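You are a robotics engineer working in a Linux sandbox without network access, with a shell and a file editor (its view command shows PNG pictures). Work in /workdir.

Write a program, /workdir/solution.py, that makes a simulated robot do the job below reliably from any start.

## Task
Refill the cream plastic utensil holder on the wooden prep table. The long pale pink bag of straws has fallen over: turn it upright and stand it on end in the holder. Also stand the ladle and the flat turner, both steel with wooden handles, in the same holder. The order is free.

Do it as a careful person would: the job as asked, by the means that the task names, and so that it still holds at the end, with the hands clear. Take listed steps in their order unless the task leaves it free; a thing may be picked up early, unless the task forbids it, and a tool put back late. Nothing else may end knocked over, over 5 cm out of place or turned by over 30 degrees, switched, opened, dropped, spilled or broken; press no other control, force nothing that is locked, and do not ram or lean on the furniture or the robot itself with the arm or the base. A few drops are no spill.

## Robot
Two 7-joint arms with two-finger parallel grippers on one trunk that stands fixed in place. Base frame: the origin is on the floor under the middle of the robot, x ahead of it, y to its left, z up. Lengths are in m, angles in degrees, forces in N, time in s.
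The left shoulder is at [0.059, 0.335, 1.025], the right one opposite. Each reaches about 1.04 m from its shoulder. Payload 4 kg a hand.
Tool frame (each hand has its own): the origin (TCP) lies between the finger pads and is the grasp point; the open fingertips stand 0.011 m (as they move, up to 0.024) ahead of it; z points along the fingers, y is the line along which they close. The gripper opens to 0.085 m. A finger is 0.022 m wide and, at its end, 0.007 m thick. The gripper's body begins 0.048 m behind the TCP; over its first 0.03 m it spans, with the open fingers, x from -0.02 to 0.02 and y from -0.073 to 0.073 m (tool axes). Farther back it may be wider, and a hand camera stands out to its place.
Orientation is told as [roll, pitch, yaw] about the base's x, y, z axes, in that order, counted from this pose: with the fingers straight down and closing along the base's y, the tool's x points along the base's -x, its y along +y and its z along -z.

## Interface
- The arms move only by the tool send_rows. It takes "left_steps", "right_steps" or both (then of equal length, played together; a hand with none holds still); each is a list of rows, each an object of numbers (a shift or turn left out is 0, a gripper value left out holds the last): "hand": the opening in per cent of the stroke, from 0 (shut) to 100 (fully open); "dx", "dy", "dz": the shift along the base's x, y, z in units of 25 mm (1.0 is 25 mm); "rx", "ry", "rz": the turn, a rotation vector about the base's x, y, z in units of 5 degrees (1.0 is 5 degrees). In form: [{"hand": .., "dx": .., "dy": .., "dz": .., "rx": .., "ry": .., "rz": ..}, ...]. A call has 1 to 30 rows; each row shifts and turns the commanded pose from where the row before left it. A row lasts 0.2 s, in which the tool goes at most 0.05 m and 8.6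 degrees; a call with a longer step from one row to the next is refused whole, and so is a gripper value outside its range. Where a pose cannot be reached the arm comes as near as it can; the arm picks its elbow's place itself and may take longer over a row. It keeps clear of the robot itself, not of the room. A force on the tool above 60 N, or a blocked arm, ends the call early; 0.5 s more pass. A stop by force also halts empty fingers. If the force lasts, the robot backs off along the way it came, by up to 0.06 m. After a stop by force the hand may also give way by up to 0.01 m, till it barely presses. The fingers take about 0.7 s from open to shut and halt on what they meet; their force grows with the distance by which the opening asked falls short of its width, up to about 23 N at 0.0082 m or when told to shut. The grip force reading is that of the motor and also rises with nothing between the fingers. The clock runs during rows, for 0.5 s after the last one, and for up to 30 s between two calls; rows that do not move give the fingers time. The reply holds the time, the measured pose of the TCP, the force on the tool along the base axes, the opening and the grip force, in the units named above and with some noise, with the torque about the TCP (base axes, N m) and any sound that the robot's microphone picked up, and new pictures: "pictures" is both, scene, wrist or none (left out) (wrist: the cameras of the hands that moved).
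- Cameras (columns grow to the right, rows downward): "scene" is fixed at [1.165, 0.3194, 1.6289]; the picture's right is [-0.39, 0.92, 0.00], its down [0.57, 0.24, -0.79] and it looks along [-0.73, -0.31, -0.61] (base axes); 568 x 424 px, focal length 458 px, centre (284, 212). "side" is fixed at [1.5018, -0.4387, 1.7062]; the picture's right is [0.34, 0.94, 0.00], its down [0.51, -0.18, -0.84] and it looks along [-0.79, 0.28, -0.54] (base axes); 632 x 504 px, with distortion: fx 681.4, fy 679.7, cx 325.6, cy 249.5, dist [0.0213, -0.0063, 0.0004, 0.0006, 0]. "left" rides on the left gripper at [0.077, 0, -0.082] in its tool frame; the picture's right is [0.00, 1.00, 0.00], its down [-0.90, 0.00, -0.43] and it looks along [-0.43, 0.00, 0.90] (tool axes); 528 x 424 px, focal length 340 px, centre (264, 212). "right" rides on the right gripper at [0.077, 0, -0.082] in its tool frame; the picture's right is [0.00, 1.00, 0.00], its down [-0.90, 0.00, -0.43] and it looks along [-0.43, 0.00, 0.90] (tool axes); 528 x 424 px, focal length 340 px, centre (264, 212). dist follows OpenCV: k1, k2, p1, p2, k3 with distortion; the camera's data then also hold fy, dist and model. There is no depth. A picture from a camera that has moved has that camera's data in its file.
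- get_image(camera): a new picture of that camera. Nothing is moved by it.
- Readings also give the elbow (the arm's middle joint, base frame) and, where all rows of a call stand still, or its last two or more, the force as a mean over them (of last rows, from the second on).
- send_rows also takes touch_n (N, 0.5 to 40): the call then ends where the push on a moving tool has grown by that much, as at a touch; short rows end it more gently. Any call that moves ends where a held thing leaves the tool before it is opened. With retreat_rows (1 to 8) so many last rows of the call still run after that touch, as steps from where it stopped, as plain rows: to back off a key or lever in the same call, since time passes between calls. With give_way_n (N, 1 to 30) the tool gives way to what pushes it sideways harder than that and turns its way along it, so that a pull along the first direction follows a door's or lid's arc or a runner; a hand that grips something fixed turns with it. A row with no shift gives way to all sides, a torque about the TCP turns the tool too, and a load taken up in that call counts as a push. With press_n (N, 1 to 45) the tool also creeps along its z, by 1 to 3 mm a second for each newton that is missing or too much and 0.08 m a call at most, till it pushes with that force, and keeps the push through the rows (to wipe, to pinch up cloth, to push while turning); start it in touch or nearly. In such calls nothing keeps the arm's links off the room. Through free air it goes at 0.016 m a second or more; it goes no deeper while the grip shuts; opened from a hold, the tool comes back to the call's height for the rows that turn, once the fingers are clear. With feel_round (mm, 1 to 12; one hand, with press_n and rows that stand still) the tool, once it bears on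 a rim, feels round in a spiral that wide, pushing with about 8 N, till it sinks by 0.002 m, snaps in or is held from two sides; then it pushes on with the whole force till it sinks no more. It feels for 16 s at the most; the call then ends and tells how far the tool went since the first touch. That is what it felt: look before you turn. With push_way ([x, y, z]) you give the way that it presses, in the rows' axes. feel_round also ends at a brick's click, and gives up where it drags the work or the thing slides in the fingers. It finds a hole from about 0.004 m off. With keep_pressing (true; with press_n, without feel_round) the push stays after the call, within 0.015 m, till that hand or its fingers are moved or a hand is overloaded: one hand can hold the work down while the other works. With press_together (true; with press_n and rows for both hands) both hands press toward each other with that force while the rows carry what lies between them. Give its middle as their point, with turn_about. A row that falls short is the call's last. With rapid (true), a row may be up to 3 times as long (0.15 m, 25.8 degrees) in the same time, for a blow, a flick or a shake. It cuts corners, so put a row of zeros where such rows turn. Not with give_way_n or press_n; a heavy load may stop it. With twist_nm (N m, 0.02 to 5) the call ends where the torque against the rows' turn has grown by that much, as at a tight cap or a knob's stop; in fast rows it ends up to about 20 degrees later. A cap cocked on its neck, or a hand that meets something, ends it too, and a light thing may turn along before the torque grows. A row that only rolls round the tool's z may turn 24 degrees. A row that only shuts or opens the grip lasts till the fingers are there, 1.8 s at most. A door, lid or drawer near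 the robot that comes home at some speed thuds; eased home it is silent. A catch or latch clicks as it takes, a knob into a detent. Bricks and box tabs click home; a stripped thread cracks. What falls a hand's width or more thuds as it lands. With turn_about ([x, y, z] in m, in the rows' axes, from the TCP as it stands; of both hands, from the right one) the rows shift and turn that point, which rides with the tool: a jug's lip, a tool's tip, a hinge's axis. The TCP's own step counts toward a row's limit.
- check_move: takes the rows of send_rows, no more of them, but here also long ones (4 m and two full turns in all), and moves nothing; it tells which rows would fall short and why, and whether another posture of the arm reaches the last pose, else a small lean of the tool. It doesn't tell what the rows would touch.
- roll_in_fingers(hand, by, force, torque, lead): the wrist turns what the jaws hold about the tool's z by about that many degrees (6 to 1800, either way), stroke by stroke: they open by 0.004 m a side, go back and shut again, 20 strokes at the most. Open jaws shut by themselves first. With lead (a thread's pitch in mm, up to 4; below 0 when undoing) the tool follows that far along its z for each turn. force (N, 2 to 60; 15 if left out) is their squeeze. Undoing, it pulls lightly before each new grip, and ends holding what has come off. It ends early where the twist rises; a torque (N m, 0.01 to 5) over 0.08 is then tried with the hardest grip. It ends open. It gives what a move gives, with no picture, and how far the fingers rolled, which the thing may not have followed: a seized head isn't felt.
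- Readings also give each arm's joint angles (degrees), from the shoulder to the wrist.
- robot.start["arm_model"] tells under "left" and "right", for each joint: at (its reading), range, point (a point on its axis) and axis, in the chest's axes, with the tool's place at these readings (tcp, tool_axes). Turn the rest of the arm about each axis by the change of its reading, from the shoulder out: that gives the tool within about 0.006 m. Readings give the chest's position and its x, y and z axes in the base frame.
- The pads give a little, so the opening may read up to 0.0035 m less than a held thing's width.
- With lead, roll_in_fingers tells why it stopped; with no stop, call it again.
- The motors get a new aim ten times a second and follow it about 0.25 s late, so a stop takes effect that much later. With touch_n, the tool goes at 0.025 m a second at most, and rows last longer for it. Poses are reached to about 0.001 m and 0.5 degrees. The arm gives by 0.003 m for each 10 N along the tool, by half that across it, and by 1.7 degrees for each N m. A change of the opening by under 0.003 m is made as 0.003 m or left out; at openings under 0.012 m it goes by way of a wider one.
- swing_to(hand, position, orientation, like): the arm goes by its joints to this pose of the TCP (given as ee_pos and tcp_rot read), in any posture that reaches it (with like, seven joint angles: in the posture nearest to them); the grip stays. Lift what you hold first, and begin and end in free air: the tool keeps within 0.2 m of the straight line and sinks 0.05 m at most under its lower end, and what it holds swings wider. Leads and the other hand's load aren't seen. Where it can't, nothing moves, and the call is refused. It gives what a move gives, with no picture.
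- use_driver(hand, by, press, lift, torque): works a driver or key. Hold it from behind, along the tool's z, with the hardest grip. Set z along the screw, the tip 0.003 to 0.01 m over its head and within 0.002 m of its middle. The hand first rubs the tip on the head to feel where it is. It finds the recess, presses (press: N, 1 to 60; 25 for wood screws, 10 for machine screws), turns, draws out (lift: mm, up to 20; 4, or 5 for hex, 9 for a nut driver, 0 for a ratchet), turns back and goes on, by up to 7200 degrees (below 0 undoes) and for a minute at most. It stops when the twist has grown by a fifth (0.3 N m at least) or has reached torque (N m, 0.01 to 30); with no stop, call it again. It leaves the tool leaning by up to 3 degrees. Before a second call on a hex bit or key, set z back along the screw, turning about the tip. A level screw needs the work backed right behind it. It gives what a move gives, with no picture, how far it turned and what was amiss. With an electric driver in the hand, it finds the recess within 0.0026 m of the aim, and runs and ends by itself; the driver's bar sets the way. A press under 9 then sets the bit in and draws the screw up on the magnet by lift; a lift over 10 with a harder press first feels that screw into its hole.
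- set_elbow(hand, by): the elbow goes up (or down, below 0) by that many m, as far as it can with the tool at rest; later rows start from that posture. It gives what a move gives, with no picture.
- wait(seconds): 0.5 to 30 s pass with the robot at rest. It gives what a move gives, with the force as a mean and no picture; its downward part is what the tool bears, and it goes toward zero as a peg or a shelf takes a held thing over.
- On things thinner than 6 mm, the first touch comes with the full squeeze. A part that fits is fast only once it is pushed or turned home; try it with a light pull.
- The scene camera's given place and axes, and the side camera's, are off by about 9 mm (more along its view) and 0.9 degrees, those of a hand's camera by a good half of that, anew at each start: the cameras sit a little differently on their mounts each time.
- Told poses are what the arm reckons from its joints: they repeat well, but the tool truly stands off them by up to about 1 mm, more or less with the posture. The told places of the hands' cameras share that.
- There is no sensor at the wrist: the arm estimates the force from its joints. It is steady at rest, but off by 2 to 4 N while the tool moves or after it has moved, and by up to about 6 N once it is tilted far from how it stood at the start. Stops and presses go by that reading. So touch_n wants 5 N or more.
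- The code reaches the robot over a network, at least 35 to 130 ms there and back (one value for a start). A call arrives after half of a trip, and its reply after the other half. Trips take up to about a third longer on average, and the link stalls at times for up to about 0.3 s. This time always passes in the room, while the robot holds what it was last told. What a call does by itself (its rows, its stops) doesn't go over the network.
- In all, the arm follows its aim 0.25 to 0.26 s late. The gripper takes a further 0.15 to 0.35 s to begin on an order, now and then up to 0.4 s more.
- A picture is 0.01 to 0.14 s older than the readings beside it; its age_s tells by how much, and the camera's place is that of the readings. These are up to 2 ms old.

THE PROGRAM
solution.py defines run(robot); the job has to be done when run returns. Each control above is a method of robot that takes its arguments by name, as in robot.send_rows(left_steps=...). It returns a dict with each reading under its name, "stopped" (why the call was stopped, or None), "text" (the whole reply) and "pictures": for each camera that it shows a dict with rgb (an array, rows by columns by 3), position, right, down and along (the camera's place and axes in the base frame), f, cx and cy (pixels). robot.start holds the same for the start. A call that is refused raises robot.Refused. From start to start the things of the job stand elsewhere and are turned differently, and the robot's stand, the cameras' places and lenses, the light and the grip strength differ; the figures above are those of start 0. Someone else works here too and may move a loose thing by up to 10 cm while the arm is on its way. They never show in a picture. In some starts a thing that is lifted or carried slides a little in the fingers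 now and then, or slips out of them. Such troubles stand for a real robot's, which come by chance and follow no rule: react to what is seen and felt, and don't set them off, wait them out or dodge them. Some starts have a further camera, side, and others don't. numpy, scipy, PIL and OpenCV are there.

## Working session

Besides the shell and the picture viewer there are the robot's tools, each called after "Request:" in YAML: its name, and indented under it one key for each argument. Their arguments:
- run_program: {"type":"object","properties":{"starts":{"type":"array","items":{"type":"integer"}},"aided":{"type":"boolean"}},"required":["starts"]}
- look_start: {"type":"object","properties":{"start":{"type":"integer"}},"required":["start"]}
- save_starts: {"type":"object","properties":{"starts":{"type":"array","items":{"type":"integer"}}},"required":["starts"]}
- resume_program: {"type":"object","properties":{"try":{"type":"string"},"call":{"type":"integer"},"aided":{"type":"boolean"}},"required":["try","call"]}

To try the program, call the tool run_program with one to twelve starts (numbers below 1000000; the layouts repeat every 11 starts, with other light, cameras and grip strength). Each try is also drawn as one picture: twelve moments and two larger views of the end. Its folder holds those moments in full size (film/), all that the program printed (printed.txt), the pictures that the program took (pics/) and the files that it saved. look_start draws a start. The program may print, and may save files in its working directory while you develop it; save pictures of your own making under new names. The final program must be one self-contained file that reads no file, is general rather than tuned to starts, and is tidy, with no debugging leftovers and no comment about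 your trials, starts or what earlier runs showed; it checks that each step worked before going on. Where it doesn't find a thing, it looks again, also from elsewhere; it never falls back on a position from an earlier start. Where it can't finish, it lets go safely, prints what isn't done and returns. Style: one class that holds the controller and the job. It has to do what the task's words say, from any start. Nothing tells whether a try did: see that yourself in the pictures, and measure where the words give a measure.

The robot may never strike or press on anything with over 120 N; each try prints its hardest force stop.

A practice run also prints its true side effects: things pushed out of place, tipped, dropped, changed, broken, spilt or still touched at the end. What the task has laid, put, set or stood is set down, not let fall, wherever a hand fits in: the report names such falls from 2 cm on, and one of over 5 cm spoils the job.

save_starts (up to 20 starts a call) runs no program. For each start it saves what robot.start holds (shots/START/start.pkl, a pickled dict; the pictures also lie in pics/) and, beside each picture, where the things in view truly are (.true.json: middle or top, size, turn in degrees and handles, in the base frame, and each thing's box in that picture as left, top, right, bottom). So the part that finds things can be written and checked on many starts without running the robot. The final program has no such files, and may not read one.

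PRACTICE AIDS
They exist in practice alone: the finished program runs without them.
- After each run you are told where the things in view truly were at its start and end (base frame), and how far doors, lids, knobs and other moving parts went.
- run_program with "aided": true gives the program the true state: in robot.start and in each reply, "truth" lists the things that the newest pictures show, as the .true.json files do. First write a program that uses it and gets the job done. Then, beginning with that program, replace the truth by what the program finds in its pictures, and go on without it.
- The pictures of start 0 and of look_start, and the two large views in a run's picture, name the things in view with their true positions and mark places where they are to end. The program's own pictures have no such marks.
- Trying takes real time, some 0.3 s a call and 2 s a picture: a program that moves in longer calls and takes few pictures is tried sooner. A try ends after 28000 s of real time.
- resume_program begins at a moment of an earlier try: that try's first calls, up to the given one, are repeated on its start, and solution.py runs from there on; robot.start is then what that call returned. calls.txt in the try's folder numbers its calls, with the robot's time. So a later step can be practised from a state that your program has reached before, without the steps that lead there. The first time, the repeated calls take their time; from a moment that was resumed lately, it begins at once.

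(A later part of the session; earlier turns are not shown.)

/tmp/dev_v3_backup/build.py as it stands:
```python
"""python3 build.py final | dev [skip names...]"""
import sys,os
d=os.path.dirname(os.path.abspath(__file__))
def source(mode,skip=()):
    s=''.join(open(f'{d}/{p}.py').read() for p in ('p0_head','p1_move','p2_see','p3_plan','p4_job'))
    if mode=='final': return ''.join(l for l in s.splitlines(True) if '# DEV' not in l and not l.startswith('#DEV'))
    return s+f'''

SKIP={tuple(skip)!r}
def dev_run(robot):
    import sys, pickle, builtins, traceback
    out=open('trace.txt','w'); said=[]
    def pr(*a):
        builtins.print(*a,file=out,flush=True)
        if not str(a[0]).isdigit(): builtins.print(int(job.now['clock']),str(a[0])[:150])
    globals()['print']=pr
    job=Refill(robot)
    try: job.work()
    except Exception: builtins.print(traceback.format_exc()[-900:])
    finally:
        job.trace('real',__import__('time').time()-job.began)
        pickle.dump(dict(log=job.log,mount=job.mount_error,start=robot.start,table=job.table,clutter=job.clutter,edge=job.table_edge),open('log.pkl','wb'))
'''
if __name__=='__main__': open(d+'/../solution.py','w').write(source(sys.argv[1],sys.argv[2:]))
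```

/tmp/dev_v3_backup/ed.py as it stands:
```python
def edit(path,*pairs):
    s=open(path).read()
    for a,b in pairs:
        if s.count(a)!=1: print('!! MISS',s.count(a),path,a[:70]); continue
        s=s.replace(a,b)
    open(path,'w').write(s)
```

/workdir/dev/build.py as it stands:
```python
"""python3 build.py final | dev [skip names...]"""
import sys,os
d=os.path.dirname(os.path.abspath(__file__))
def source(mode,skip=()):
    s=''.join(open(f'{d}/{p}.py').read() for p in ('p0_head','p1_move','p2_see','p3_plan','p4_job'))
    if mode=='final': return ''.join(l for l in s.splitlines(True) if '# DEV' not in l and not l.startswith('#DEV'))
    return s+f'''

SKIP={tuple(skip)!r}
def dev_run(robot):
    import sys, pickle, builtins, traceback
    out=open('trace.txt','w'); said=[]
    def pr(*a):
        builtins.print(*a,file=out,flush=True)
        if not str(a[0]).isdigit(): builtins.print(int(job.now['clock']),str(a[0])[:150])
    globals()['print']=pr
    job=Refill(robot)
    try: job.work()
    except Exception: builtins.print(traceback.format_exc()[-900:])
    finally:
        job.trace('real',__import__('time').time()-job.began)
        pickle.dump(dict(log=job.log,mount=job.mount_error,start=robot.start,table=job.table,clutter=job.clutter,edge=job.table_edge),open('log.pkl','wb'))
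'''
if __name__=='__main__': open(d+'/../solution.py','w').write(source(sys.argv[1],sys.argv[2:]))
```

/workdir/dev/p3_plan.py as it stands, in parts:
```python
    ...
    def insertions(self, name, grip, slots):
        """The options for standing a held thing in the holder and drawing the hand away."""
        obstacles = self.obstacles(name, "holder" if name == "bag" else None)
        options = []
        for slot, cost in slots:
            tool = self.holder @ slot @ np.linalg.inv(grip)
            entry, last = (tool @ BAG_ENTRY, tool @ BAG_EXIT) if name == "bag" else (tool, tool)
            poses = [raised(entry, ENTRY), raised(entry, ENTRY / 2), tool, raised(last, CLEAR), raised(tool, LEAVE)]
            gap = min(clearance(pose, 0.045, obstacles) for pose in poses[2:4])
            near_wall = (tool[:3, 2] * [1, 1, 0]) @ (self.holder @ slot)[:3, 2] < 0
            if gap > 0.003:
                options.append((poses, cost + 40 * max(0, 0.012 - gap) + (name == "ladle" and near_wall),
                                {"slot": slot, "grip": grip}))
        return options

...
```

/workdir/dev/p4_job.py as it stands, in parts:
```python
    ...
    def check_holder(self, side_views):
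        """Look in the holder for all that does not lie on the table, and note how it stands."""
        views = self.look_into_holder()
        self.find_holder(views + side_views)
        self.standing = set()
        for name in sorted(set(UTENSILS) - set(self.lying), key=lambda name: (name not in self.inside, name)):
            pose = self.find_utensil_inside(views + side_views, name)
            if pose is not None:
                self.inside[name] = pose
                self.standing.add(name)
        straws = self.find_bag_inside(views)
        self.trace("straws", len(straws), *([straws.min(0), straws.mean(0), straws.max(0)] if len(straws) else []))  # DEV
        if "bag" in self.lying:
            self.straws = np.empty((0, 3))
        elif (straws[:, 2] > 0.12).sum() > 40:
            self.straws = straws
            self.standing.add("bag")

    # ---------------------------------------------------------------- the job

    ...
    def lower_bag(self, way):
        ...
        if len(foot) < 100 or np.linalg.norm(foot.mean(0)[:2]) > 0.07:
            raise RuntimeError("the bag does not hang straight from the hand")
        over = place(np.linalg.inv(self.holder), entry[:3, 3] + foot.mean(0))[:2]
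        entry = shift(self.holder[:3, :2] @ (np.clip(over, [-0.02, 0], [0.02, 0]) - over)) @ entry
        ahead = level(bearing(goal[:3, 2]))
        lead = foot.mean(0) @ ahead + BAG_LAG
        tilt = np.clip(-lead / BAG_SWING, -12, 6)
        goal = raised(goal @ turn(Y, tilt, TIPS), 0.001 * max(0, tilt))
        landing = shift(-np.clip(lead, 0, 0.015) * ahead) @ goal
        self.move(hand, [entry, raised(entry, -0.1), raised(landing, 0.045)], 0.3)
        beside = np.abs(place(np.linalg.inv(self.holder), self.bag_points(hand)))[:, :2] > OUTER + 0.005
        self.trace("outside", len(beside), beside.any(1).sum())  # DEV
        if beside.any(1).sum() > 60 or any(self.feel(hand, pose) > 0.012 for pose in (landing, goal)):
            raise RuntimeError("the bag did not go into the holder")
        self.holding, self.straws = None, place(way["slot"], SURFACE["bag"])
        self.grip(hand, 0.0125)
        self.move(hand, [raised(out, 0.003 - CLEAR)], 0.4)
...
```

```bash
cd /workdir/dev; mkdir -p v4pre; cp p*.py v4pre/; cat > /tmp/e.py <<'EOF'
from ed import edit
edit('p4_job.py',
 ("np.clip(lead, 0, 0.015)","np.clip(lead, 0.006, 0.015)"),
 ('''        if "bag" in self.lying:
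            self.straws = np.empty((0, 3))
        elif (straws[:, 2] > 0.12).sum() > 40:
            self.straws = straws
            self.standing.add("bag")
''','''        if "bag" in self.lying:
            self.straws = np.empty((0, 3))
        elif len(straws) > 100:
            self.straws = straws
            if (straws[:, 2] > 0.12).sum() > 250 and np.ptp(np.percentile(straws[:, 0], [2, 98])) < 0.095:
                self.standing.add("bag")
'''))
edit('p3_plan.py',
 ("            if gap > 0.003:\n","            if gap > (-0.004 if self.holding else 0.003):\n"))
EOF
PYTHONPATH=. python3 /tmp/e.py; cat t19.py; cat tp.sh; time sh tp.sh
```

```text
from rp import *
import sys
for run in sys.argv[1:]:
  for d in sorted(glob.glob(f'/workdir/runs/{run}'),key=lambda d:(len(d),d)):
    j,L=load(d.split('/')[-1]); j.trace=lambda *a:None; groups=[]; out=[]
    for i,e in enumerate(L):
        if e['by']!='look_into_holder': continue
        if groups and groups[-1][-1]==i-1: groups[-1].append(i)
        else: groups.append([i])
    for g in groups:
        V=[view(j,L[i]) for i in g]; S=j.find_bag_inside(V)
        out.append(f"{len(g)}:{np.ptp(np.percentile(S[:,0],[2,98]))*1000:.0f}/{(S[:,2]>.12).sum()}" if len(S) else '-')
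    print(d[-11:],*out)
python3 tplan.py 0 1 2 3 4 5 > /tmp/a.txt 2>&1 & python3 tplan.py 6 7 8 9 10 > /tmp/b.txt 2>&1; wait; cat /tmp/a.txt /tmp/b.txt | tr -d "',"
start 0
   bag 3  (right 0.45 (0.023 15 1) head 82 tilt 35 [0.029 0.0 0.018] [0.09 0.0 1.0])
   TROUBLE bag the bag is not seen in the holder
   ladle 10  (left 0.92 (0.035 0 1) head 7 tilt 84 [-0.026 -0.014 0.002] [-0.02 -0.12 0.99])
   turner 0  None
   turner 16  (left 1.45 (0.085 0 1) head 0 tilt 0 [0.03 0.06 0.0] 0)
   turner 12  (left 0.79 (0.035 20 1) head 7 tilt 75 [-0.034 0.021 0.004] [-0.02 0.08 1.0])
   clock 224 cpu 11.7 checks 64 [turner ladle]
start 1
   bag 3  (right 0.75 (0.021 8 1) head 95 tilt 35 [0.029 0.0 0.018] [0.09 0.0 1.0])
   TROUBLE bag the bag is not seen in the holder
   ladle 16  (left 0.62 (0.035 10 1) head 21 tilt 74 [-0.026 -0.014 0.002] [-0.02 -0.12 0.99])
   turner 0  None
   turner 16  (left 2.87 (0.085 -15 1) head -90 tilt 15 [0.03 0.12 0.0] 0)
   turner 13  (left 1.78 (0.035 20 1) head 5 tilt 75 [-0.034 0.023 0.004] [0.0 0.09 1.0])
   clock 221 cpu 10.4 checks 64 [turner ladle]
start 2
   bag 0  None
   bag 13  (right 1.73 (0.1 -15 1) head 119 tilt 15 [-0.03 0.0 0.0] 30)
   bag 3  (right 0.53 (0.023 15 1) head 90 tilt 35 [0.029 0.0 0.018] [0.09 0.0 1.0])
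   TROUBLE bag the bag is not seen in the holder
   ladle 13  (left 0.6 (0.035 10 1) head -29 tilt 72 [-0.034 -0.014 0.001] [-0.11 -0.11 0.99])
   turner 3  (left 1.05 (0.035 10 -1) head -15 tilt 85 [-0.034 0.021 0.004] [0.02 0.08 1.0])
   clock 222 cpu 8.8 checks 64 [turner ladle]
start 3
   bag 3  (right 0.39 (0.023 15 1) head 21 tilt 35 [0.029 0.0 0.018] [0.09 0.0 1.0])
   TROUBLE bag the bag is not seen in the holder
   ladle 3  (left 1.02 (0.035 10 -1) head -83 tilt 72 [-0.034 -0.014 0.001] [-0.08 -0.12 0.99])
   turner 19  (left 1.55 (0.035 10 1) head -84 tilt 85 [-0.034 0.021 0.004] [0.02 0.08 1.0])
   clock 204 cpu 6.5 checks 52 [turner ladle]
start 4
   bag 0  None
   bag 15  (right 1.36 (0.1 0 1) head 0 tilt 0 [0.0 -0.0 0.0] 60)
   bag 3  (right 0.5 (0.023 15 1) head -34 tilt 35 [0.029 0.0 0.018] [0.09 0.0 1.0])
   TROUBLE bag the bag is not seen in the holder
   ladle 31  (left 0.55 (0.035 10 1) head -108 tilt 74 [-0.026 -0.014 0.002] [-0.02 -0.12 0.99])
   turner 3  (left 2.15 (0.035 10 -1) head -94 tilt 85 [-0.034 0.021 0.004] [-0.04 0.08 1.0])
   clock 232 cpu 8.8 checks 64 [turner ladle]
start 5
   bag 1  (right 0.78 (0.019 0 1) head 41 tilt 35 [-0.029 0.0 0.018] [-0.09 0.0 1.0])
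   TROUBLE bag the bag is not seen in the holder
   ladle 11  (left 1.1 (0.035 10 -1) head -18 tilt 75 [0.026 0.015 0.002] [-0.01 0.11 0.99])
   turner 23  (left 0.85 (0.035 20 1) head -19 tilt 75 [0.034 -0.021 0.004] [0.04 -0.08 1.0])
   clock 196 cpu 6.5 checks 52 [turner ladle]
start 6
   bag 3  (right 1.25 (0.021 8 1) head 113 tilt 35 [-0.029 0.0 0.018] [-0.09 0.0 1.0])
   TROUBLE bag the bag is not seen in the holder
   ladle 16  (left 0.47 (0.035 10 1) head 9 tilt 72 [0.034 0.014 0.001] [0.08 0.12 0.99])
   turner 13  (left 1.53 (0.035 10 -1) head 8 tilt 85 [0.034 -0.021 0.004] [-0.02 -0.08 1.0])
   clock 185 cpu 7.1 checks 53 [ladle turner]
start 7
   bag 3  (right 0.44 (0.023 15 1) head -7 tilt 35 [0.029 0.0 0.018] [0.09 0.0 1.0])
   TROUBLE bag the bag is not seen in the holder
   ladle 24  (left 0.73 (0.035 0 1) head -97 tilt 83 [-0.026 -0.015 0.001] [-0.05 -0.12 0.99])
   turner 15  (left 1.69 (0.035 10 1) head -97 tilt 85 [-0.034 0.023 0.004] [0.0 0.09 1.0])
   clock 185 cpu 7.6 checks 52 [ladle turner]
start 8
   bag 1  (right 1.54 (0.019 0 1) head -43 tilt 35 [0.029 0.0 0.018] [0.09 0.0 1.0])
   TROUBLE bag the bag is not seen in the holder
   ladle 8  (left 0.77 (0.035 10 1) head -102 tilt 75 [-0.026 -0.015 0.002] [0.01 -0.11 0.99])
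   turner 0  None
   turner 16  (left 1.61 (0.085 0 1) head 0 tilt 0 [0.0 0.09 0.0] 0)
   turner 8  (left 0.98 (0.035 10 1) head -103 tilt 85 [-0.034 0.021 0.004] [-0.04 0.08 1.0])
   clock 222 cpu 11.3 checks 63 [ladle turner]
start 9
   bag 3  (right 0.7 (0.021 8 1) head -13 tilt 35 [0.029 0.0 0.018] [0.09 0.0 1.0])
   TROUBLE bag the bag is not seen in the holder
   ladle 16  (left 0.47 (0.035 10 1) head -87 tilt 74 [-0.026 -0.014 0.002] [-0.02 -0.12 0.99])
   turner 16  (left 0.84 (0.035 10 -1) head -88 tilt 85 [-0.034 0.021 0.004] [-0.02 0.08 1.0])
   clock 188 cpu 6.2 checks 52 [ladle turner]
start 10
   bag 1  (right 1.3 (0.019 0 1) head 107 tilt 35 [0.029 0.0 0.018] [0.09 0.0 1.0])
   TROUBLE bag the bag is not seen in the holder
   ladle 16  (left 0.51 (0.035 10 -1) head 3 tilt 72 [-0.034 -0.014 0.001] [-0.08 -0.12 0.99])
   turner 19  (left 0.52 (0.035 10 1) head 2 tilt 85 [-0.034 0.021 0.004] [0.02 0.08 1.0])
   clock 188 cpu 6.5 checks 53 [ladle turner]
real	0m53.470s
user	1m30.643s
sys	0m1.879s
```

```bash
cd /workdir/dev; grep -n "find_bag_inside" tplan.py mock*.py 2>/dev/null
```

```text
tplan.py:11:    j.find_utensil_inside=lambda v,n:j.inside[n]; j.find_bag_inside=lambda v:j.straws
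```

```bash
cd /workdir/dev; sed -i 's/j.find_bag_inside=lambda v:j.straws/j.find_bag_inside=lambda v:j.straws if len(j.straws)>2000 or not len(j.straws) else np.repeat(j.straws,4,0)/' tplan.py; sh tp.sh | grep -E "TROUBLE|clock"; python3 build.py dev; ls ../runs | tail -3
```

```text
   clock 224 cpu 10.7 checks 64 [bag ladle turner]
   clock 221 cpu 10.1 checks 64 [bag ladle turner]
   clock 222 cpu 9.5 checks 64 [bag ladle turner]
   clock 204 cpu 7.3 checks 52 [bag ladle turner]
   clock 232 cpu 10.2 checks 64 [bag ladle turner]
   clock 196 cpu 7.5 checks 52 [bag ladle turner]
   clock 185 cpu 6.5 checks 53 [bag turner ladle]
   clock 185 cpu 7.3 checks 52 [bag turner ladle]
   clock 222 cpu 11.6 checks 63 [bag turner ladle]
   clock 188 cpu 6.7 checks 52 [bag turner ladle]
   clock 188 cpu 7.4 checks 53 [bag turner ladle]
023_start917
024_start917
025_start0
```

Request:
run_program:
  starts: [20,21,22,23,24,25,26,27,28,29,30,31]

```text
start 20: the program ran to its end; ended at 272 s after 221 calls; force stops 0; side effects: none; picture: runs/026_start20/film.png
truly, at the start (base frame, m): ladle middle [0.63, 0.342, 0.793], turned 90.0 degrees; turner middle [0.488, 0.294, 0.784], turned -85.0 degrees; straw bag middle [0.577, -0.31, 0.795], turned 169.0 degrees; utensil holder middle [0.573, -0.03, 0.885], turned -13.0 degrees
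truly, at the end (base frame, m): ladle middle [0.592, -0.056, 0.91], turned 148.0 degrees; turner middle [0.539, 0.012, 0.933], turned -74.0 degrees; straw bag middle [0.615, -0.035, 0.867]; sour plum jar middle [0.53, -0.48, 0.88], turned 90.0 degrees
truly, parts that move: morning pill box sunday lid turns from 0 (shut) to 110 (open) degrees: -0 at the start, -0 to -0 on the way, -0 at the end; morning pill box saturday lid turns from 0 (shut) to 110 (open) degrees: -0 at the start, -0 to -0 on the way, -0 at the end; morning pill box friday lid turns from 0 (shut) to 110 (open) degrees: -0 at the start, -0 to -0 on the way, -0 at the end; morning pill box thursday lid turns from 0 (shut) to 110 (open) degrees: -0 at the start, -0 to -0 on the way, -0 at the end; morning pill box wednesday lid turns from 0 (shut) to 110 (open) degrees: -0 at the start, -0 to -0 on the way, -0 at the end; morning pill box tuesday lid turns from 0 (shut) to 110 (open) degrees: -0 at the start, -0 to -0 on the way, -0 at the end; morning pill box monday lid turns from 0 (shut) to 110 (open) degrees: -0 at the start, -0 to -0 on the way, -0 at the end
167 Trouble: the turner is no longer where it was
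271 All three stand in the holder.

start 21: the program ran to its end; ended at 219 s after 174 calls; force stops 0; side effects: none; picture: runs/026_start21/film.png
truly, at the start (base frame, m): ladle middle [0.638, 0.298, 0.793], turned -78.0 degrees; turner middle [0.52, 0.34, 0.784], turned 90.0 degrees; straw bag middle [0.576, -0.31, 0.795], turned 169.0 degrees; utensil holder middle [0.564, -0.031, 0.885], turned 107.0 degrees
truly, at the end (base frame, m): ladle middle [0.6, -0.073, 0.922], turned 152.0 degrees; turner middle [0.54, -0.072, 0.934], turned 0.0 degrees; straw bag middle [0.551, 0.007, 0.866]; sour plum jar middle [0.53, -0.48, 0.88], turned 90.0 degrees
truly, parts that move: morning pill box sunday lid turns from 0 (shut) to 110 (open) degrees: -0 at the start, -0 to -0 on the way, -0 at the end; morning pill box saturday lid turns from 0 (shut) to 110 (open) degrees: -0 at the start, -0 to -0 on the way, -0 at the end; morning pill box friday lid turns from 0 (shut) to 110 (open) degrees: -0 at the start, -0 to -0 on the way, -0 at the end; morning pill box thursday lid turns from 0 (shut) to 110 (open) degrees: -0 at the start, -0 to -0 on the way, -0 at the end; morning pill box wednesday lid turns from 0 (shut) to 110 (open) degrees: -0 at the start, -0 to -0 on the way, -0 at the end; morning pill box tuesday lid turns from 0 (shut) to 110 (open) degrees: -0 at the start, -0 to -0 on the way, -0 at the end; morning pill box monday lid turns from 0 (shut) to 110 (open) degrees: -0 at the start, -0 to -0 on the way, -0 at the end
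219 All three stand in the holder.

start 22: the program ran to its end; ended at 588 s after 431 calls; force stops 0; side effects: none; picture: runs/026_start22/film.png
truly, at the start (base frame, m): ladle middle [0.58, 0.342, 0.793], turned 90.0 degrees; turner middle [0.47, 0.34, 0.784], turned 90.0 degrees; straw bag middle [0.527, -0.31, 0.795], turned 169.0 degrees; utensil holder middle [0.471, 0.02, 0.885], turned 82.0 degrees
truly, at the end (base frame, m): ladle middle [0.486, -0.032, 0.921], turned 124.0 degrees; turner middle [0.43, -0.011, 0.933], turned -8.0 degrees; straw bag middle [0.47, 0.061, 0.868]; sour plum jar middle [0.48, -0.48, 0.88], turned 90.0 degrees; morning pill box friday lid middle [0.691, 0.37, 0.804], turned to -0.0 degrees (shut 0.0, open 110.0); morning pill box thursday lid middle [0.691, 0.4, 0.804], turned to -0.0 degrees (shut 0.0, open 110.0); morning pill box saturday lid middle [0.691, 0.34, 0.804], turned to -0.0 degrees (shut 0.0, open 110.0)
truly, parts that move: morning pill box friday lid turns from 0 (shut) to 110 (open) degrees: -0 at the start, -0 to -0 on the way, -0 at the end; morning pill box thursday lid turns from 0 (shut) to 110 (open) degrees: -0 at the start, -0 to -0 on the way, -0 at the end; morning pill box saturday lid turns from 0 (shut) to 110 (open) degrees: -0 at the start, -0 to -0 on the way, -0 at the end; morning pill box wednesday lid turns from 0 (shut) to 110 (open) degrees: -0 at the start, -0 to -0 on the way, -0 at the end; morning pill box sunday lid turns from 0 (shut) to 110 (open) degrees: -0 at the start, -0 to -0 on the way, -0 at the end; morning pill box tuesday lid turns from 0 (shut) to 110 (open) degrees: -0 at the start, -0 to -0 on the way, -0 at the end; morning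 pill box monday lid turns from 0 (shut) to 110 (open) degrees: -0 at the start, -0 to -0 on the way, -0 at the end
176 Trouble: the fingers did not close on the turner
293 Trouble: stopped in row 10 (left hand): the held thing left the tool; the commanded pose is now the measured one
358 Trouble: stopped in row 7 (left hand): the held thing left the tool; the commanded pose is now the measured one
432 Trouble: stopped in row 3 (left hand): the held thing left the tool; the commanded pose is now the measured one
588 All three stand in the holder.

start 23: the program ran to its end; ended at 283 s after 221 calls; force stops 0; side effects: none; picture: runs/026_start23/film.png
truly, at the start (base frame, m): ladle middle [0.622, 0.357, 0.793], turned 87.0 degrees; turner middle [0.52, 0.34, 0.784], turned 90.0 degrees; straw bag middle [0.576, -0.31, 0.795], turned 169.0 degrees; utensil holder middle [0.496, 0.081, 0.885], turned 95.0 degrees
truly, at the end (base frame, m): ladle middle [0.522, 0.031, 0.921], turned 151.0 degrees; utensil box top [0.496, 0.081, 0.784], turned 96.0 degrees; turner middle [0.525, 0.125, 0.934], turned -145.0 degrees; straw bag middle [0.477, 0.11, 0.849]; sour plum jar middle [0.53, -0.48, 0.88], turned 90.0 degrees; utensil holder middle [0.496, 0.081, 0.885], turned 96.0 degrees
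truly, parts that move: morning pill box sunday lid turns from 0 (shut) to 110 (open) degrees: -0 at the start, -0 to -0 on the way, -0 at the end; morning pill box saturday lid turns from 0 (shut) to 110 (open) degrees: -0 at the start, -0 to -0 on the way, -0 at the end; morning pill box friday lid turns from 0 (shut) to 110 (open) degrees: -0 at the start, -0 to -0 on the way, -0 at the end; morning pill box thursday lid turns from 0 (shut) to 110 (open) degrees: -0 at the start, -0 to -0 on the way, -0 at the end; morning pill box wednesday lid turns from 0 (shut) to 110 (open) degrees: -0 at the start, -0 to -0 on the way, -0 at the end; morning pill box tuesday lid turns from 0 (shut) to 110 (open) degrees: -0 at the start, -0 to -0 on the way, -0 at the end; morning pill box monday lid turns from 0 (shut) to 110 (open) degrees: -0 at the start, -0 to -0 on the way, -0 at the end
167 Trouble: the turner is no longer where it was
282 All three stand in the holder.

start 24: the program ran to its end; ended at 1528 s after 1163 calls; force stops 0; side effects: none; picture: runs/026_start24/film.png
truly, at the start (base frame, m): ladle middle [0.58, 0.342, 0.793], turned 90.0 degrees; turner middle [0.478, 0.271, 0.784], turned -92.0 degrees; straw bag middle [0.528, -0.314, 0.795], turned 180.0 degrees; utensil holder middle [0.611, -0.175, 0.885], turned 90.0 degrees
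truly, at the end (base frame, m): ladle middle [0.586, 0.27, 0.793], turned 94.0 degrees; turner middle [0.478, 0.271, 0.784], turned -92.0 degrees; straw bag middle [0.602, -0.132, 0.867]; sour plum jar middle [0.48, -0.48, 0.88], turned 90.0 degrees; utensil holder middle [0.611, -0.175, 0.885], turned 90.0 degrees; morning pill box friday lid middle [0.691, 0.37, 0.804], turned to -0.0 degrees (shut 0.0, open 110.0); morning pill box thursday lid middle [0.691, 0.4, 0.804], turned to -0.0 degrees (shut 0.0, open 110.0); morning pill box saturday lid middle [0.691, 0.34, 0.804], turned to -0.0 degrees (shut 0.0, open 110.0); morning pill box wednesday lid middle [0.691, 0.43, 0.804], turned to -0.0 degrees (shut 0.0, open 110.0)
truly, parts that move: morning pill box friday lid turns from 0 (shut) to 110 (open) degrees: -0 at the start, -0 to -0 on the way, -0 at the end; morning pill box thursday lid turns from 0 (shut) to 110 (open) degrees: -0 at the start, -0 to -0 on the way, -0 at the end; morning pill box saturday lid turns from 0 (shut) to 110 (open) degrees: -0 at the start, -0 to -0 on the way, -0 at the end; morning pill box wednesday lid turns from 0 (shut) to 110 (open) degrees: -0 at the start, -0 to -0 on the way, -0 at the end; morning pill box sunday lid turns from 0 (shut) to 110 (open) degrees: -0 at the start, -0 to -0 on the way, -0 at the end; dial turns from 0 (shut) to 355 (open) degrees: 0 at the start, 0 to 0 on the way, 0 at the end; morning pill box tuesday lid turns from 0 (shut) to 110 (open) degrees: -0 at the start, -0 to -0 on the way, -0 at the end; morning pill box monday lid turns from 0 (shut) to 110 (open) degrees: -0 at the start, -0 to -0 on the way, -0 at the end
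99 Trouble: the bag does not hang straight from the hand
255 Trouble: the fingers did not close on the ladle
320 Trouble: stopped in row 8 (left hand): the held thing left the tool; the commanded pose is now the measured one
379 Trouble: the fingers did not close on the ladle
436 Trouble: the ladle is no longer where it was
498 Trouble: the fingers did not close on the ladle
565 Trouble: the fingers did not close on the ladle
632 Trouble: the fingers did not close on the ladle
697 Trouble: the fingers did not close on the ladle
764 Trouble: the fingers did not close on the ladle
828 Trouble: the fingers did not close on the ladle
889 Trouble: the fingers did not close on the turner
949 Trouble: the fingers did not close on the turner
1008 Trouble: the fingers did not close on the turner
1073 Trouble: the fingers did not close on the turner
1139 Trouble: the fingers did not close on the turner
1204 Trouble: the fingers did not close on the turner
1274 Trouble: the fingers did not close on the turner
1339 Trouble: the fingers did not close on the turner
1406 Trouble: the fingers did not close on the turner
1477 Trouble: the fingers did not close on the turner
1527 Not seen standing in the holder: ladle, turner

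start 25: the program ran to its end; ended at 254 s after 177 calls; force stops 0; side effects: none; picture: runs/026_start25/film.png
truly, at the start (base frame, m): ladle middle [0.509, 0.342, 0.793], turned 89.0 degrees; turner middle [0.407, 0.384, 0.784], turned 86.0 degrees; straw bag middle [0.476, -0.31, 0.795], turned 169.0 degrees; utensil holder middle [0.506, 0.071, 0.885], turned 21.0 degrees
truly, at the end (base frame, m): ladle middle [0.465, 0.033, 0.92], turned 73.0 degrees; utensil box top [0.506, 0.071, 0.784], turned 21.0 degrees; turner middle [0.528, 0.044, 0.934], turned 81.0 degrees; straw bag middle [0.544, 0.091, 0.869]; sour plum jar middle [0.43, -0.48, 0.88], turned 90.0 degrees; morning pill box friday lid middle [0.641, 0.37, 0.804], turned to -0.0 degrees (shut 0.0, open 110.0); morning pill box thursday lid middle [0.641, 0.4, 0.804], turned to -0.0 degrees (shut 0.0, open 110.0); morning pill box saturday lid middle [0.641, 0.34, 0.804], turned to -0.0 degrees (shut 0.0, open 110.0); morning pill box wednesday lid middle [0.641, 0.43, 0.804], turned to -0.0 degrees (shut 0.0, open 110.0); morning pill box sunday lid middle [0.641, 0.31, 0.804], turned to -0.0 degrees (shut 0.0, open 110.0); morning pill box tuesday lid middle [0.641, 0.46, 0.804], turned to -0.0 degrees (shut 0.0, open 110.0); garlic clove middle [0.651, -0.42, 0.795], turned 90.0 degrees; morning pill box monday lid middle [0.641, 0.49, 0.804], turned to -0.0 degrees (shut 0.0, open 110.0); morning pill box middle [0.645, 0.4, 0.791], turned -90.0 degrees; utensil holder middle [0.506, 0.071, 0.885], turned 21.0 degrees; garlic clove middle [0.669, -0.42, 0.795], turned 90.0 degrees
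truly, parts that move: morning pill box friday lid turns from 0 (shut) to 110 (open) degrees: -0 at the start, -0 to -0 on the way, -0 at the end; morning pill box thursday lid turns from 0 (shut) to 110 (open) degrees: -0 at the start, -0 to -0 on the way, -0 at the end; morning pill box saturday lid turns from 0 (shut) to 110 (open) degrees: -0 at the start, -0 to -0 on the way, -0 at the end; morning pill box wednesday lid turns from 0 (shut) to 110 (open) degrees: -0 at the start, -0 to -0 on the way, -0 at the end; morning pill box sunday lid turns from 0 (shut) to 110 (open) degrees: -0 at the start, -0 to -0 on the way, -0 at the end; morning pill box tuesday lid turns from 0 (shut) to 110 (open) degrees: -0 at the start, -0 to -0 on the way, -0 at the end; morning pill box monday lid turns from 0 (shut) to 110 (open) degrees: -0 at the start, -0 to -0 on the way, -0 at the end
253 All three stand in the holder.

start 26: the program ran to its end; ended at 447 s after 341 calls; force stops 0; side effects: none; picture: runs/026_start26/film.png
truly, at the start (base frame, m): ladle middle [0.54, 0.215, 0.793], turned 93.0 degrees; turner middle [0.42, 0.111, 0.784], turned 92.0 degrees; straw bag middle [0.477, -0.36, 0.795], turned 169.0 degrees; utensil holder middle [0.516, -0.178, 0.885], turned -34.0 degrees
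truly, at the end (base frame, m): ladle middle [0.524, -0.208, 0.911], turned 128.0 degrees; utensil box top [0.516, -0.178, 0.784], turned -34.0 degrees; turner middle [0.501, -0.128, 0.933], turned -94.0 degrees; straw bag middle [0.543, -0.211, 0.864]; sour plum jar middle [0.43, -0.53, 0.88], turned 90.0 degrees; utensil holder middle [0.516, -0.178, 0.885], turned -34.0 degrees; morning pill box wednesday lid middle [0.641, 0.38, 0.804], turned to -0.0 degrees (shut 0.0, open 110.0); morning pill box thursday lid middle [0.641, 0.35, 0.804], turned to -0.0 degrees (shut 0.0, open 110.0); morning pill box tuesday lid middle [0.641, 0.41, 0.804], turned to -0.0 degrees (shut 0.0, open 110.0); morning pill box friday lid middle [0.641, 0.32, 0.804], turned to -0.0 degrees (shut 0.0, open 110.0); morning pill box monday lid middle [0.641, 0.44, 0.804], turned to -0.0 degrees (shut 0.0, open 110.0); morning pill box saturday lid middle [0.641, 0.29, 0.804], turned to -0.0 degrees (shut 0.0, open 110.0); morning pill box sunday lid middle [0.641, 0.26, 0.804], turned to -0.0 degrees (shut 0.0, open 110.0); morning pill box middle [0.645, 0.35, 0.791], turned -90.0 degrees; stone pestle middle [0.69, -0.215, 0.865], turned 90.0 degrees; garlic clove middle [0.651, -0.47, 0.795], turned 90.0 degrees
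truly, parts that move: morning pill box wednesday lid turns from 0 (shut) to 110 (open) degrees: -0 at the start, -0 to -0 on the way, -0 at the end; morning pill box tuesday lid turns from 0 (shut) to 110 (open) degrees: -0 at the start, -0 to -0 on the way, -0 at the end; morning pill box thursday lid turns from 0 (shut) to 110 (open) degrees: -0 at the start, -0 to -0 on the way, -0 at the end; morning pill box monday lid turns from 0 (shut) to 110 (open) degrees: -0 at the start, -0 to -0 on the way, -0 at the end; morning pill box friday lid turns from 0 (shut) to 110 (open) degrees: -0 at the start, -0 to -0 on the way, -0 at the end; morning pill box saturday lid turns from 0 (shut) to 110 (open) degrees: -0 at the start, -0 to -0 on the way, -0 at the end; morning pill box sunday lid turns from 0 (shut) to 110 (open) degrees: -0 at the start, -0 to -0 on the way, -0 at the end
216 Trouble: the fingers did not close on the turner
447 All three stand in the holder.

start 27: the program ran to its end; ended at 474 s after 339 calls; force stops 0; side effects: none; picture: runs/026_start27/film.png
truly, at the start (base frame, m): ladle middle [0.588, 0.501, 0.793], turned -91.0 degrees; turner middle [0.47, 0.34, 0.784], turned 90.0 degrees; straw bag middle [0.526, -0.31, 0.795], turned 169.0 degrees; utensil holder middle [0.545, -0.025, 0.885], turned -139.0 degrees
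truly, at the end (base frame, m): ladle middle [0.577, -0.024, 0.909], turned -164.0 degrees; turner middle [0.49, -0.021, 0.94], turned -20.0 degrees; straw bag middle [0.571, 0.01, 0.862]; sour plum jar middle [0.48, -0.48, 0.88], turned 90.0 degrees; morning pill box friday lid middle [0.691, 0.37, 0.804], turned to -0.0 degrees (shut 0.0, open 110.0); morning pill box thursday lid middle [0.691, 0.4, 0.804], turned to -0.0 degrees (shut 0.0, open 110.0); morning pill box saturday lid middle [0.691, 0.34, 0.804], turned to -0.0 degrees (shut 0.0, open 110.0); morning pill box wednesday lid middle [0.691, 0.43, 0.804], turned to -0.0 degrees (shut 0.0, open 110.0)
truly, parts that move: morning pill box friday lid turns from 0 (shut) to 110 (open) degrees: -0 at the start, -0 to -0 on the way, -0 at the end; morning pill box thursday lid turns from 0 (shut) to 110 (open) degrees: -0 at the start, -0 to -0 on the way, -0 at the end; morning pill box saturday lid turns from 0 (shut) to 110 (open) degrees: -0 at the start, -0 to -0 on the way, -0 at the end; morning pill box wednesday lid turns from 0 (shut) to 110 (open) degrees: -0 at the start, -0 to -0 on the way, -0 at the end; morning pill box sunday lid turns from 0 (shut) to 110 (open) degrees: -0 at the start, -0 to -0 on the way, -0 at the end; morning pill box tuesday lid turns from 0 (shut) to 110 (open) degrees: -0 at the start, -0 to -0 on the way, -0 at the end; morning pill box monday lid turns from 0 (shut) to 110 (open) degrees: -0 at the start, -0 to -0 on the way, -0 at the end; meat mincer crank turns from 0 (shut) to 360 (open) degrees: 0 at the start, 0 to 0 on the way, 0 at the end
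197 Trouble: stopped in row 6 (left hand): the held thing left the tool; the commanded pose is now the measured one
263 Trouble: stopped in row 10 (left hand): the held thing left the tool; the commanded pose is now the measured one
334 Trouble: the turner is not seen in the hand
474 All three stand in the holder.

start 28: the program ran to its end; ended at 393 s after 325 calls; force stops 0; side effects: none; picture: runs/026_start28/film.png
truly, at the start (base frame, m): ladle middle [0.63, 0.342, 0.793], turned 90.0 degrees; turner middle [0.495, 0.38, 0.784], turned -93.0 degrees; straw bag middle [0.576, -0.31, 0.795], turned 169.0 degrees; utensil holder middle [0.531, 0.051, 0.885], turned -67.0 degrees
truly, at the end (base frame, m): ladle middle [0.573, 0.014, 0.922], turned 156.0 degrees; utensil box top [0.532, 0.052, 0.784], turned -67.0 degrees; turner middle [0.515, 0.004, 0.933], turned 39.0 degrees; straw bag middle [0.515, 0.088, 0.866]; sour plum jar middle [0.53, -0.48, 0.88], turned 90.0 degrees
truly, parts that move: morning pill box sunday lid turns from 0 (shut) to 110 (open) degrees: -0 at the start, -0 to -0 on the way, -0 at the end; morning pill box saturday lid turns from 0 (shut) to 110 (open) degrees: -0 at the start, -0 to -0 on the way, -0 at the end; morning pill box friday lid turns from 0 (shut) to 110 (open) degrees: -0 at the start, -0 to -0 on the way, -0 at the end; morning pill box thursday lid turns from 0 (shut) to 110 (open) degrees: -0 at the start, -0 to -0 on the way, -0 at the end; morning pill box wednesday lid turns from 0 (shut) to 110 (open) degrees: -0 at the start, -0 to -0 on the way, -0 at the end; morning pill box tuesday lid turns from 0 (shut) to 110 (open) degrees: -0 at the start, -0 to -0 on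 the way, -0 at the end; morning pill box monday lid turns from 0 (shut) to 110 (open) degrees: -0 at the start, -0 to -0 on the way, -0 at the end
166 Trouble: the turner is no longer where it was
224 Trouble: stopped in row 4 (left hand): the held thing left the tool; the commanded pose is now the measured one
283 Trouble: stopped in row 7 (left hand): the held thing left the tool; the commanded pose is now the measured one
392 All three stand in the holder.

start 29: the program ran to its end; ended at 232 s after 175 calls; force stops 0; side effects: none; picture: runs/026_start29/film.png
truly, at the start (base frame, m): ladle middle [0.58, 0.292, 0.793], turned 90.0 degrees; turner middle [0.476, 0.368, 0.784], turned 89.0 degrees; straw bag middle [0.526, -0.36, 0.795], turned 169.0 degrees; utensil holder middle [0.499, 0.007, 0.885], turned -7.0 degrees
truly, at the end (base frame, m): ladle middle [0.517, -0.018, 0.91], turned 159.0 degrees; utensil box top [0.499, 0.007, 0.784], turned -7.0 degrees; turner middle [0.474, 0.045, 0.933], turned -82.0 degrees; straw bag middle [0.543, -0.009, 0.865]; sour plum jar middle [0.48, -0.53, 0.88], turned 90.0 degrees; morning pill box wednesday lid middle [0.691, 0.38, 0.804], turned to -0.0 degrees (shut 0.0, open 110.0); morning pill box thursday lid middle [0.691, 0.35, 0.804], turned to -0.0 degrees (shut 0.0, open 110.0); morning pill box tuesday lid middle [0.691, 0.41, 0.804], turned to -0.0 degrees (shut 0.0, open 110.0)
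truly, parts that move: morning pill box wednesday lid turns from 0 (shut) to 110 (open) degrees: -0 at the start, -0 to -0 on the way, -0 at the end; morning pill box tuesday lid turns from 0 (shut) to 110 (open) degrees: -0 at the start, -0 to -0 on the way, -0 at the end; morning pill box thursday lid turns from 0 (shut) to 110 (open) degrees: -0 at the start, -0 to -0 on the way, -0 at the end; morning pill box sunday lid turns from 0 (shut) to 110 (open) degrees: -0 at the start, -0 to -0 on the way, -0 at the end; morning pill box saturday lid turns from 0 (shut) to 110 (open) degrees: -0 at the start, -0 to -0 on the way, -0 at the end; morning pill box friday lid turns from 0 (shut) to 110 (open) degrees: -0 at the start, -0 to -0 on the way, -0 at the end; morning pill box monday lid turns from 0 (shut) to 110 (open) degrees: -0 at the start, -0 to -0 on the way, -0 at the end
232 All three stand in the holder.

start 30: the program ran to its end; ended at 391 s after 284 calls; force stops 0; side effects: none; picture: runs/026_start30/film.png
truly, at the start (base frame, m): ladle middle [0.576, 0.329, 0.793], turned 99.0 degrees; turner middle [0.47, 0.34, 0.784], turned 90.0 degrees; straw bag middle [0.526, -0.31, 0.795], turned 169.0 degrees; utensil holder middle [0.506, -0.041, 0.885], turned -43.0 degrees
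truly, at the end (base frame, m): ladle middle [0.51, -0.071, 0.911], turned 119.0 degrees; turner middle [0.512, -0.001, 0.934], turned -104.0 degrees; straw bag middle [0.539, -0.068, 0.866]; sour plum jar middle [0.48, -0.48, 0.88], turned 90.0 degrees; morning pill box friday lid middle [0.691, 0.37, 0.804], turned to -0.0 degrees (shut 0.0, open 110.0); morning pill box thursday lid middle [0.691, 0.4, 0.804], turned to -0.0 degrees (shut 0.0, open 110.0); morning pill box saturday lid middle [0.691, 0.34, 0.804], turned to -0.0 degrees (shut 0.0, open 110.0); morning pill box wednesday lid middle [0.691, 0.43, 0.804], turned to -0.0 degrees (shut 0.0, open 110.0)
truly, parts that move: morning pill box friday lid turns from 0 (shut) to 110 (open) degrees: -0 at the start, -0 to -0 on the way, -0 at the end; morning pill box thursday lid turns from 0 (shut) to 110 (open) degrees: -0 at the start, -0 to -0 on the way, -0 at the end; morning pill box saturday lid turns from 0 (shut) to 110 (open) degrees: -0 at the start, -0 to -0 on the way, -0 at the end; morning pill box wednesday lid turns from 0 (shut) to 110 (open) degrees: -0 at the start, -0 to -0 on the way, -0 at the end; morning pill box sunday lid turns from 0 (shut) to 110 (open) degrees: -0 at the start, -0 to -0 on the way, -0 at the end; morning pill box tuesday lid turns from 0 (shut) to 110 (open) degrees: -0 at the start, -0 to -0 on the way, -0 at the end
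259 Trouble: something is in the turner's way in the holder
391 All three stand in the holder.

start 31: the program ran to its end; ended at 511 s after 394 calls; force stops 0; side effects: none; picture: runs/026_start31/film.png
truly, at the start (base frame, m): ladle middle [0.63, 0.342, 0.793], turned 90.0 degrees; turner middle [0.488, 0.294, 0.784], turned -85.0 degrees; straw bag middle [0.576, -0.31, 0.795], turned 169.0 degrees; utensil holder middle [0.573, -0.03, 0.885], turned -13.0 degrees
truly, at the end (base frame, m): ladle middle [0.538, -0.045, 0.923], turned 70.0 degrees; turner middle [0.543, 0.014, 0.934], turned -89.0 degrees; straw bag middle [0.613, -0.053, 0.865]; sour plum jar middle [0.53, -0.48, 0.88], turned 90.0 degrees
truly, parts that move: morning pill box sunday lid turns from 0 (shut) to 110 (open) degrees: -0 at the start, -0 to -0 on the way, -0 at the end; morning pill box saturday lid turns from 0 (shut) to 110 (open) degrees: -0 at the start, -0 to -0 on the way, -0 at the end; morning pill box friday lid turns from 0 (shut) to 110 (open) degrees: -0 at the start, -0 to -0 on the way, -0 at the end; morning pill box thursday lid turns from 0 (shut) to 110 (open) degrees: -0 at the start, -0 to -0 on the way, -0 at the end; morning pill box wednesday lid turns from 0 (shut) to 110 (open) degrees: -0 at the start, -0 to -0 on the way, -0 at the end; morning pill box tuesday lid turns from 0 (shut) to 110 (open) degrees: -0 at the start, -0 to -0 on the way, -0 at the end; morning pill box monday lid turns from 0 (shut) to 110 (open) degrees: -0 at the start, -0 to -0 on the way, -0 at the end
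54 Trouble: stopped in row 9 (right hand): the held thing left the tool; the commanded pose is now the measured one
157 Trouble: the bag is not seen in the hand
268 Trouble: the turner is no longer where it was
326 Trouble: stopped in row 4 (left hand): the held thing left the tool; the commanded pose is now the measured one
395 Trouble: stopped in row 5 (left hand): the held thing left the tool; the commanded pose is now the measured one
511 All three stand in the holder.
```

```bash
cd /workdir/runs; grep -n -B7 "did not close" 026_start24/trace.txt | cut -c1-170 | head -60
```

```text
98-249   moved left [0.58  0.228 0.934] [31. 38. 26. 76. -7. 70. 82.] 0.045
99-249 again ladle 0.81 0.002
100-250   moved left [0.581 0.225 0.859] [31. 44. 26. 82. -9. 60. 83.] 0.045
101-250 holder 0.877 [ 0.614 -0.175  0.778] 89.938
102-250 again ladle 0.778 0.001
103-254   felt left [0.58  0.225 0.814] [ 0.  0. -0.] [1.1, 0.7, -0.9]
104-255   grip left 0 0.0 20.4
105:Trouble: the fingers did not close on the ladle
--
137-374   moved left [0.605 0.158 0.935] [27. 44. 10. 62.  2. 78. 64.] 0.045
138-374 again ladle 0.824 0.004
139-375   moved left [0.605 0.155 0.86 ] [27. 48.  9. 68.  2. 68. 62.] 0.045
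140-375 holder 0.796 [ 0.614 -0.174  0.778] 90.798
141-375 again ladle 0.75 0.002
142-378   felt left [0.605 0.154 0.816] [-0.  0. -0.] [0.9, 0.8, 0.3]
143-379   grip left 0 0.0 20.0
144:Trouble: the fingers did not close on the ladle
--
172-493   moved left [0.604 0.159 0.935] [31. 45. 19. 62. -4. 79. 68.] 0.045
173-493 again ladle 0.845 0.003
174-495   moved left [0.605 0.156 0.859] [32. 49. 19. 68. -6. 68. 68.] 0.045
175-495 holder 0.869 [ 0.614 -0.174  0.778] 89.977
176-495 again ladle 0.6 0.002
177-497   felt left [0.605 0.157 0.815] [-0.    -0.001 -0.001] [0.1, 0.1, 1.3]
178-499   grip left 0 0.0 21.0
179:Trouble: the fingers did not close on the ladle
--
191-560   moved left [0.604 0.163 0.933] [ 25.  41.  16.  69. -11.  72.  74.] 0.045
192-560 again ladle 0.879 0.002
193-561   moved left [0.604 0.161 0.857] [ 26.  45.  16.  76. -13.  61.  75.] 0.045
194-561 holder 0.75 [ 0.614 -0.175  0.778] 90.978
195-561 again ladle 0.939 0.003
196-564   felt left [0.604 0.161 0.814] [ 0.    -0.001 -0.001] [0.2, 0.7, 2.5]
197-566   grip left 0 0.0 20.6
198:Trouble: the fingers did not close on the ladle
--
210-626   moved left [0.606 0.153 0.936] [36. 50. 23. 55.  0. 87. 64.] 0.045
211-626 again ladle 0.838 0.004
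212-627   moved left [0.606 0.149 0.861] [36. 54. 21. 60.  0. 78. 61.] 0.045
213-627 holder 0.842 [ 0.614 -0.175  0.778] 90.685
214-627 again ladle 0.872 0.001
215-630   felt left [0.606 0.149 0.815] [ 0. -0.  0.] [1.4, 1.1, 0.8]
216-632   grip left 0 0.0 20.2
217:Trouble: the fingers did not close on the ladle
--
229-692   moved left [0.604 0.163 0.932] [ 25.  41.  16.  69. -11.  72.  74.] 0.045
230-692 again ladle 0.858 0.003
231-693   moved left [0.605 0.162 0.857] [ 25.  45.  14.  75. -12.  61.  75.] 0.045
232-693 holder 0.747 [ 0.614 -0.175  0.778] 91.005
233-693 again ladle 0.949 0.003
234-696   felt left [0.605 0.161 0.812] [-0.  0.  0.] [0.5, 1.1, 0.9]
235-698   grip left 0 0.0 16.4
236:Trouble: the fingers did not close on the ladle
--
248-758   moved left [0.595 0.157 0.934] [ 39.  45.  34.  66. -14.  77.  76.] 0.045
249-758 again ladle 0.861 0.004
250-759   moved left [0.593 0.154 0.86 ] [ 39.  50.  33.  72. -16.  68.  77.] 0.045
251-759 holder 0.863 [ 0.614 -0.175  0.778] 89.951
252-759 again ladle 0.784 0.001
253-762   felt left [0.595 0.154 0.814] [-0.001 -0.001 -0.   ] [1.5, 2.0, 0.4]
```

```bash
cd /workdir/runs; grep -B5 "did not close" 026_start22/trace.txt 026_start26/trace.txt -h | cut -c1-170; for s in 20 21 22 23 24 25 26 27 28 29 30 31; do echo $s $(grep "grip left 0 " 026_start$s/trace.txt | awk '{print $5"/"$6}' | head -12); done
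```

```text
172   moved left [0.469 0.277 0.852] [ 10.  28.   3. 110.  -2.  42.  85.] 0.045
172 holder 0.775 [0.472 0.02  0.78 ] 82.747
172 again turner 0.7 0.002
175   felt left [0.469 0.276 0.806] [-0.001  0.     0.001] [2.2, -1.8, -0.1]
177   grip left 0 0.0 17.5
Trouble: the fingers did not close on the turner
--
213   moved left [ 0.425 -0.007  0.852] [  61.   43.   24.   84.  -10.   63. -129.] 0.045
213 holder 0.932 [ 0.515 -0.179  0.779] 146.245
213 again turner 0.914 0.001
216   felt left [ 0.425 -0.007  0.807] [-0. -0.  0.] [-0.1, 0.6, 3.1]
217   grip left 0 0.0 19.4
Trouble: the fingers did not close on the turner
20 0.018/39.1 0.018/38.7
21 0.018/25.4 0.018/25.8
22 0.018/21.5 0.0/17.5 0.018/21.7 0.018/21.6 0.018/21.8 0.018/22.4 0.018/22.5 0.018/21.6
23 0.018/29.5 0.018/30.1
24 0.0/20.4 0.018/25.7 0.0/20.0 0.0/21.0 0.0/20.6 0.0/20.2 0.0/16.4 0.0/20.7 0.0/16.6 0.0/20.7 0.0/21.2 0.0/18.6
25 0.018/30.3 0.018/30.8
26 0.018/22.6 0.0/19.4 0.018/22.6
27 0.018/21.0 0.018/20.8 0.018/20.2 0.018/21.2 0.018/20.5
28 0.018/28.4 0.018/28.8 0.018/28.9 0.018/28.2
29 0.018/44.4 0.018/43.7
30 0.018/38.8 0.018/38.5
31 0.018/35.0 0.018/34.8 0.018/34.9 0.018/35.0
```

```bash
cd /workdir/runs; for s in 017_start0 017_start4 017_start6 017_start1 026_start2{0,1,2,3,4,5,6,7,8,9} 026_start3{0,1}; do echo $s T=$(grep " table" $s/trace.txt | awk '{print $3}') $(grep -B1 "grip left 0 " $s/trace.txt | awk '/felt/{gsub(/[\[\]]/," "); z=$6} /grip/{printf "%s:%s ", z, $5}' | cut -c1-150); done; grep -E "^[0-9]+ (ladle|turner) [0-9]|table|way " 026_start24/trace.txt | head -20 | cut -c1-150
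```

```text
017_start0 T=0.779 0.806:0.018 0.805:0.018 0.807:0.018
017_start4 T=0.781 0.808:0.018
017_start6 T=0.78 0.808:0.018 0.808:0.018
017_start1 T=0.779 0.807:0.018 0.805:0.018 0.808:0.0 0.806:0.018
026_start20 T=0.78 0.808:0.018 0.808:0.018
026_start21 T=0.78 0.808:0.018 0.807:0.018
026_start22 T=0.78 0.809:0.018 0.806:0.0 0.808:0.018 0.809:0.018 0.809:0.018 0.806:0.018 0.808:0.018 0.808:0.018
026_start23 T=0.781 0.808:0.018 0.81:0.018
026_start24 T=0.778 0.814:0.0 0.813:0.018 0.816:0.0 0.815:0.0 0.814:0.0 0.815:0.0 0.812:0.0 0.814:0.0 0.815:0.0 0.816:0.0 0.816:0.0 0.816:0.0 0.816:0.0 0.816:0.0 0.817:0.
026_start25 T=0.779 0.806:0.018 0.805:0.018
026_start26 T=0.779 0.807:0.018 0.807:0.0 0.807:0.018
026_start27 T=0.781 0.809:0.018 0.81:0.018 0.809:0.018 0.81:0.018 0.81:0.018
026_start28 T=0.778 0.805:0.018 0.805:0.018 0.805:0.018 0.806:0.018
026_start29 T=0.78 0.808:0.018 0.808:0.018
026_start30 T=0.78 0.807:0.018 0.807:0.018
026_start31 T=0.78 0.808:0.018 0.808:0.018 0.809:0.018 0.809:0.018
16 table 0.778
16 ladle 0.854 1.0 [0.58  0.342 0.79 ] 90.145
16 turner 0.736 1.0 [0.478 0.27  0.789] -92.411
44 way right 1.953 (0.12, 0, 1) heading -5.62 [ 0.486 -0.294  0.793]
81 way right 0.318 (0.023, 15, 1) heading 89.959 [0.029 0.    0.018]
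131 ladle 0.815 0.998 [0.58  0.341 0.791] 90.0
131 turner 0.692 1.0 [0.479 0.27  0.79 ] -92.411
152 way right 1.7 (0.1, -15, 1) heading 128.508 [ 0.5   -0.304  0.793]
188 way right 0.456 (0.021, 8, 1) heading 90.106 [0.029 0.    0.018]
245 way left 0.886 (0.035, 10, 1) heading -32.59 [-0.034 -0.014  0.001]
278 ladle 0.807 0.999 [0.58  0.341 0.789] 90.141
278 turner 0.675 1.0 [0.478 0.27  0.789] -92.346
309 way left 0.783 (0.035, 20, 1) heading -16.516 [-0.034 -0.014  0.001]
341 ladle 0.813 0.999 [0.591 0.27  0.792] 96.747
341 turner 0.682 0.999 [0.479 0.271 0.791] -92.345
369 way left 1.296 (0.035, 10, 1) heading -0.733 [-0.034 -0.015  0.001]
402 ladle 0.808 1.0 [0.591 0.27  0.792] 96.785
402 turner 0.705 0.999 [0.479 0.27  0.791] -92.408
431 way left 1.29 (0.035, 10, 1) heading -30.259 [-0.034 -0.014  0.001]
460 ladle 0.806 0.999 [0.591 0.271 0.79 ] 96.707
```

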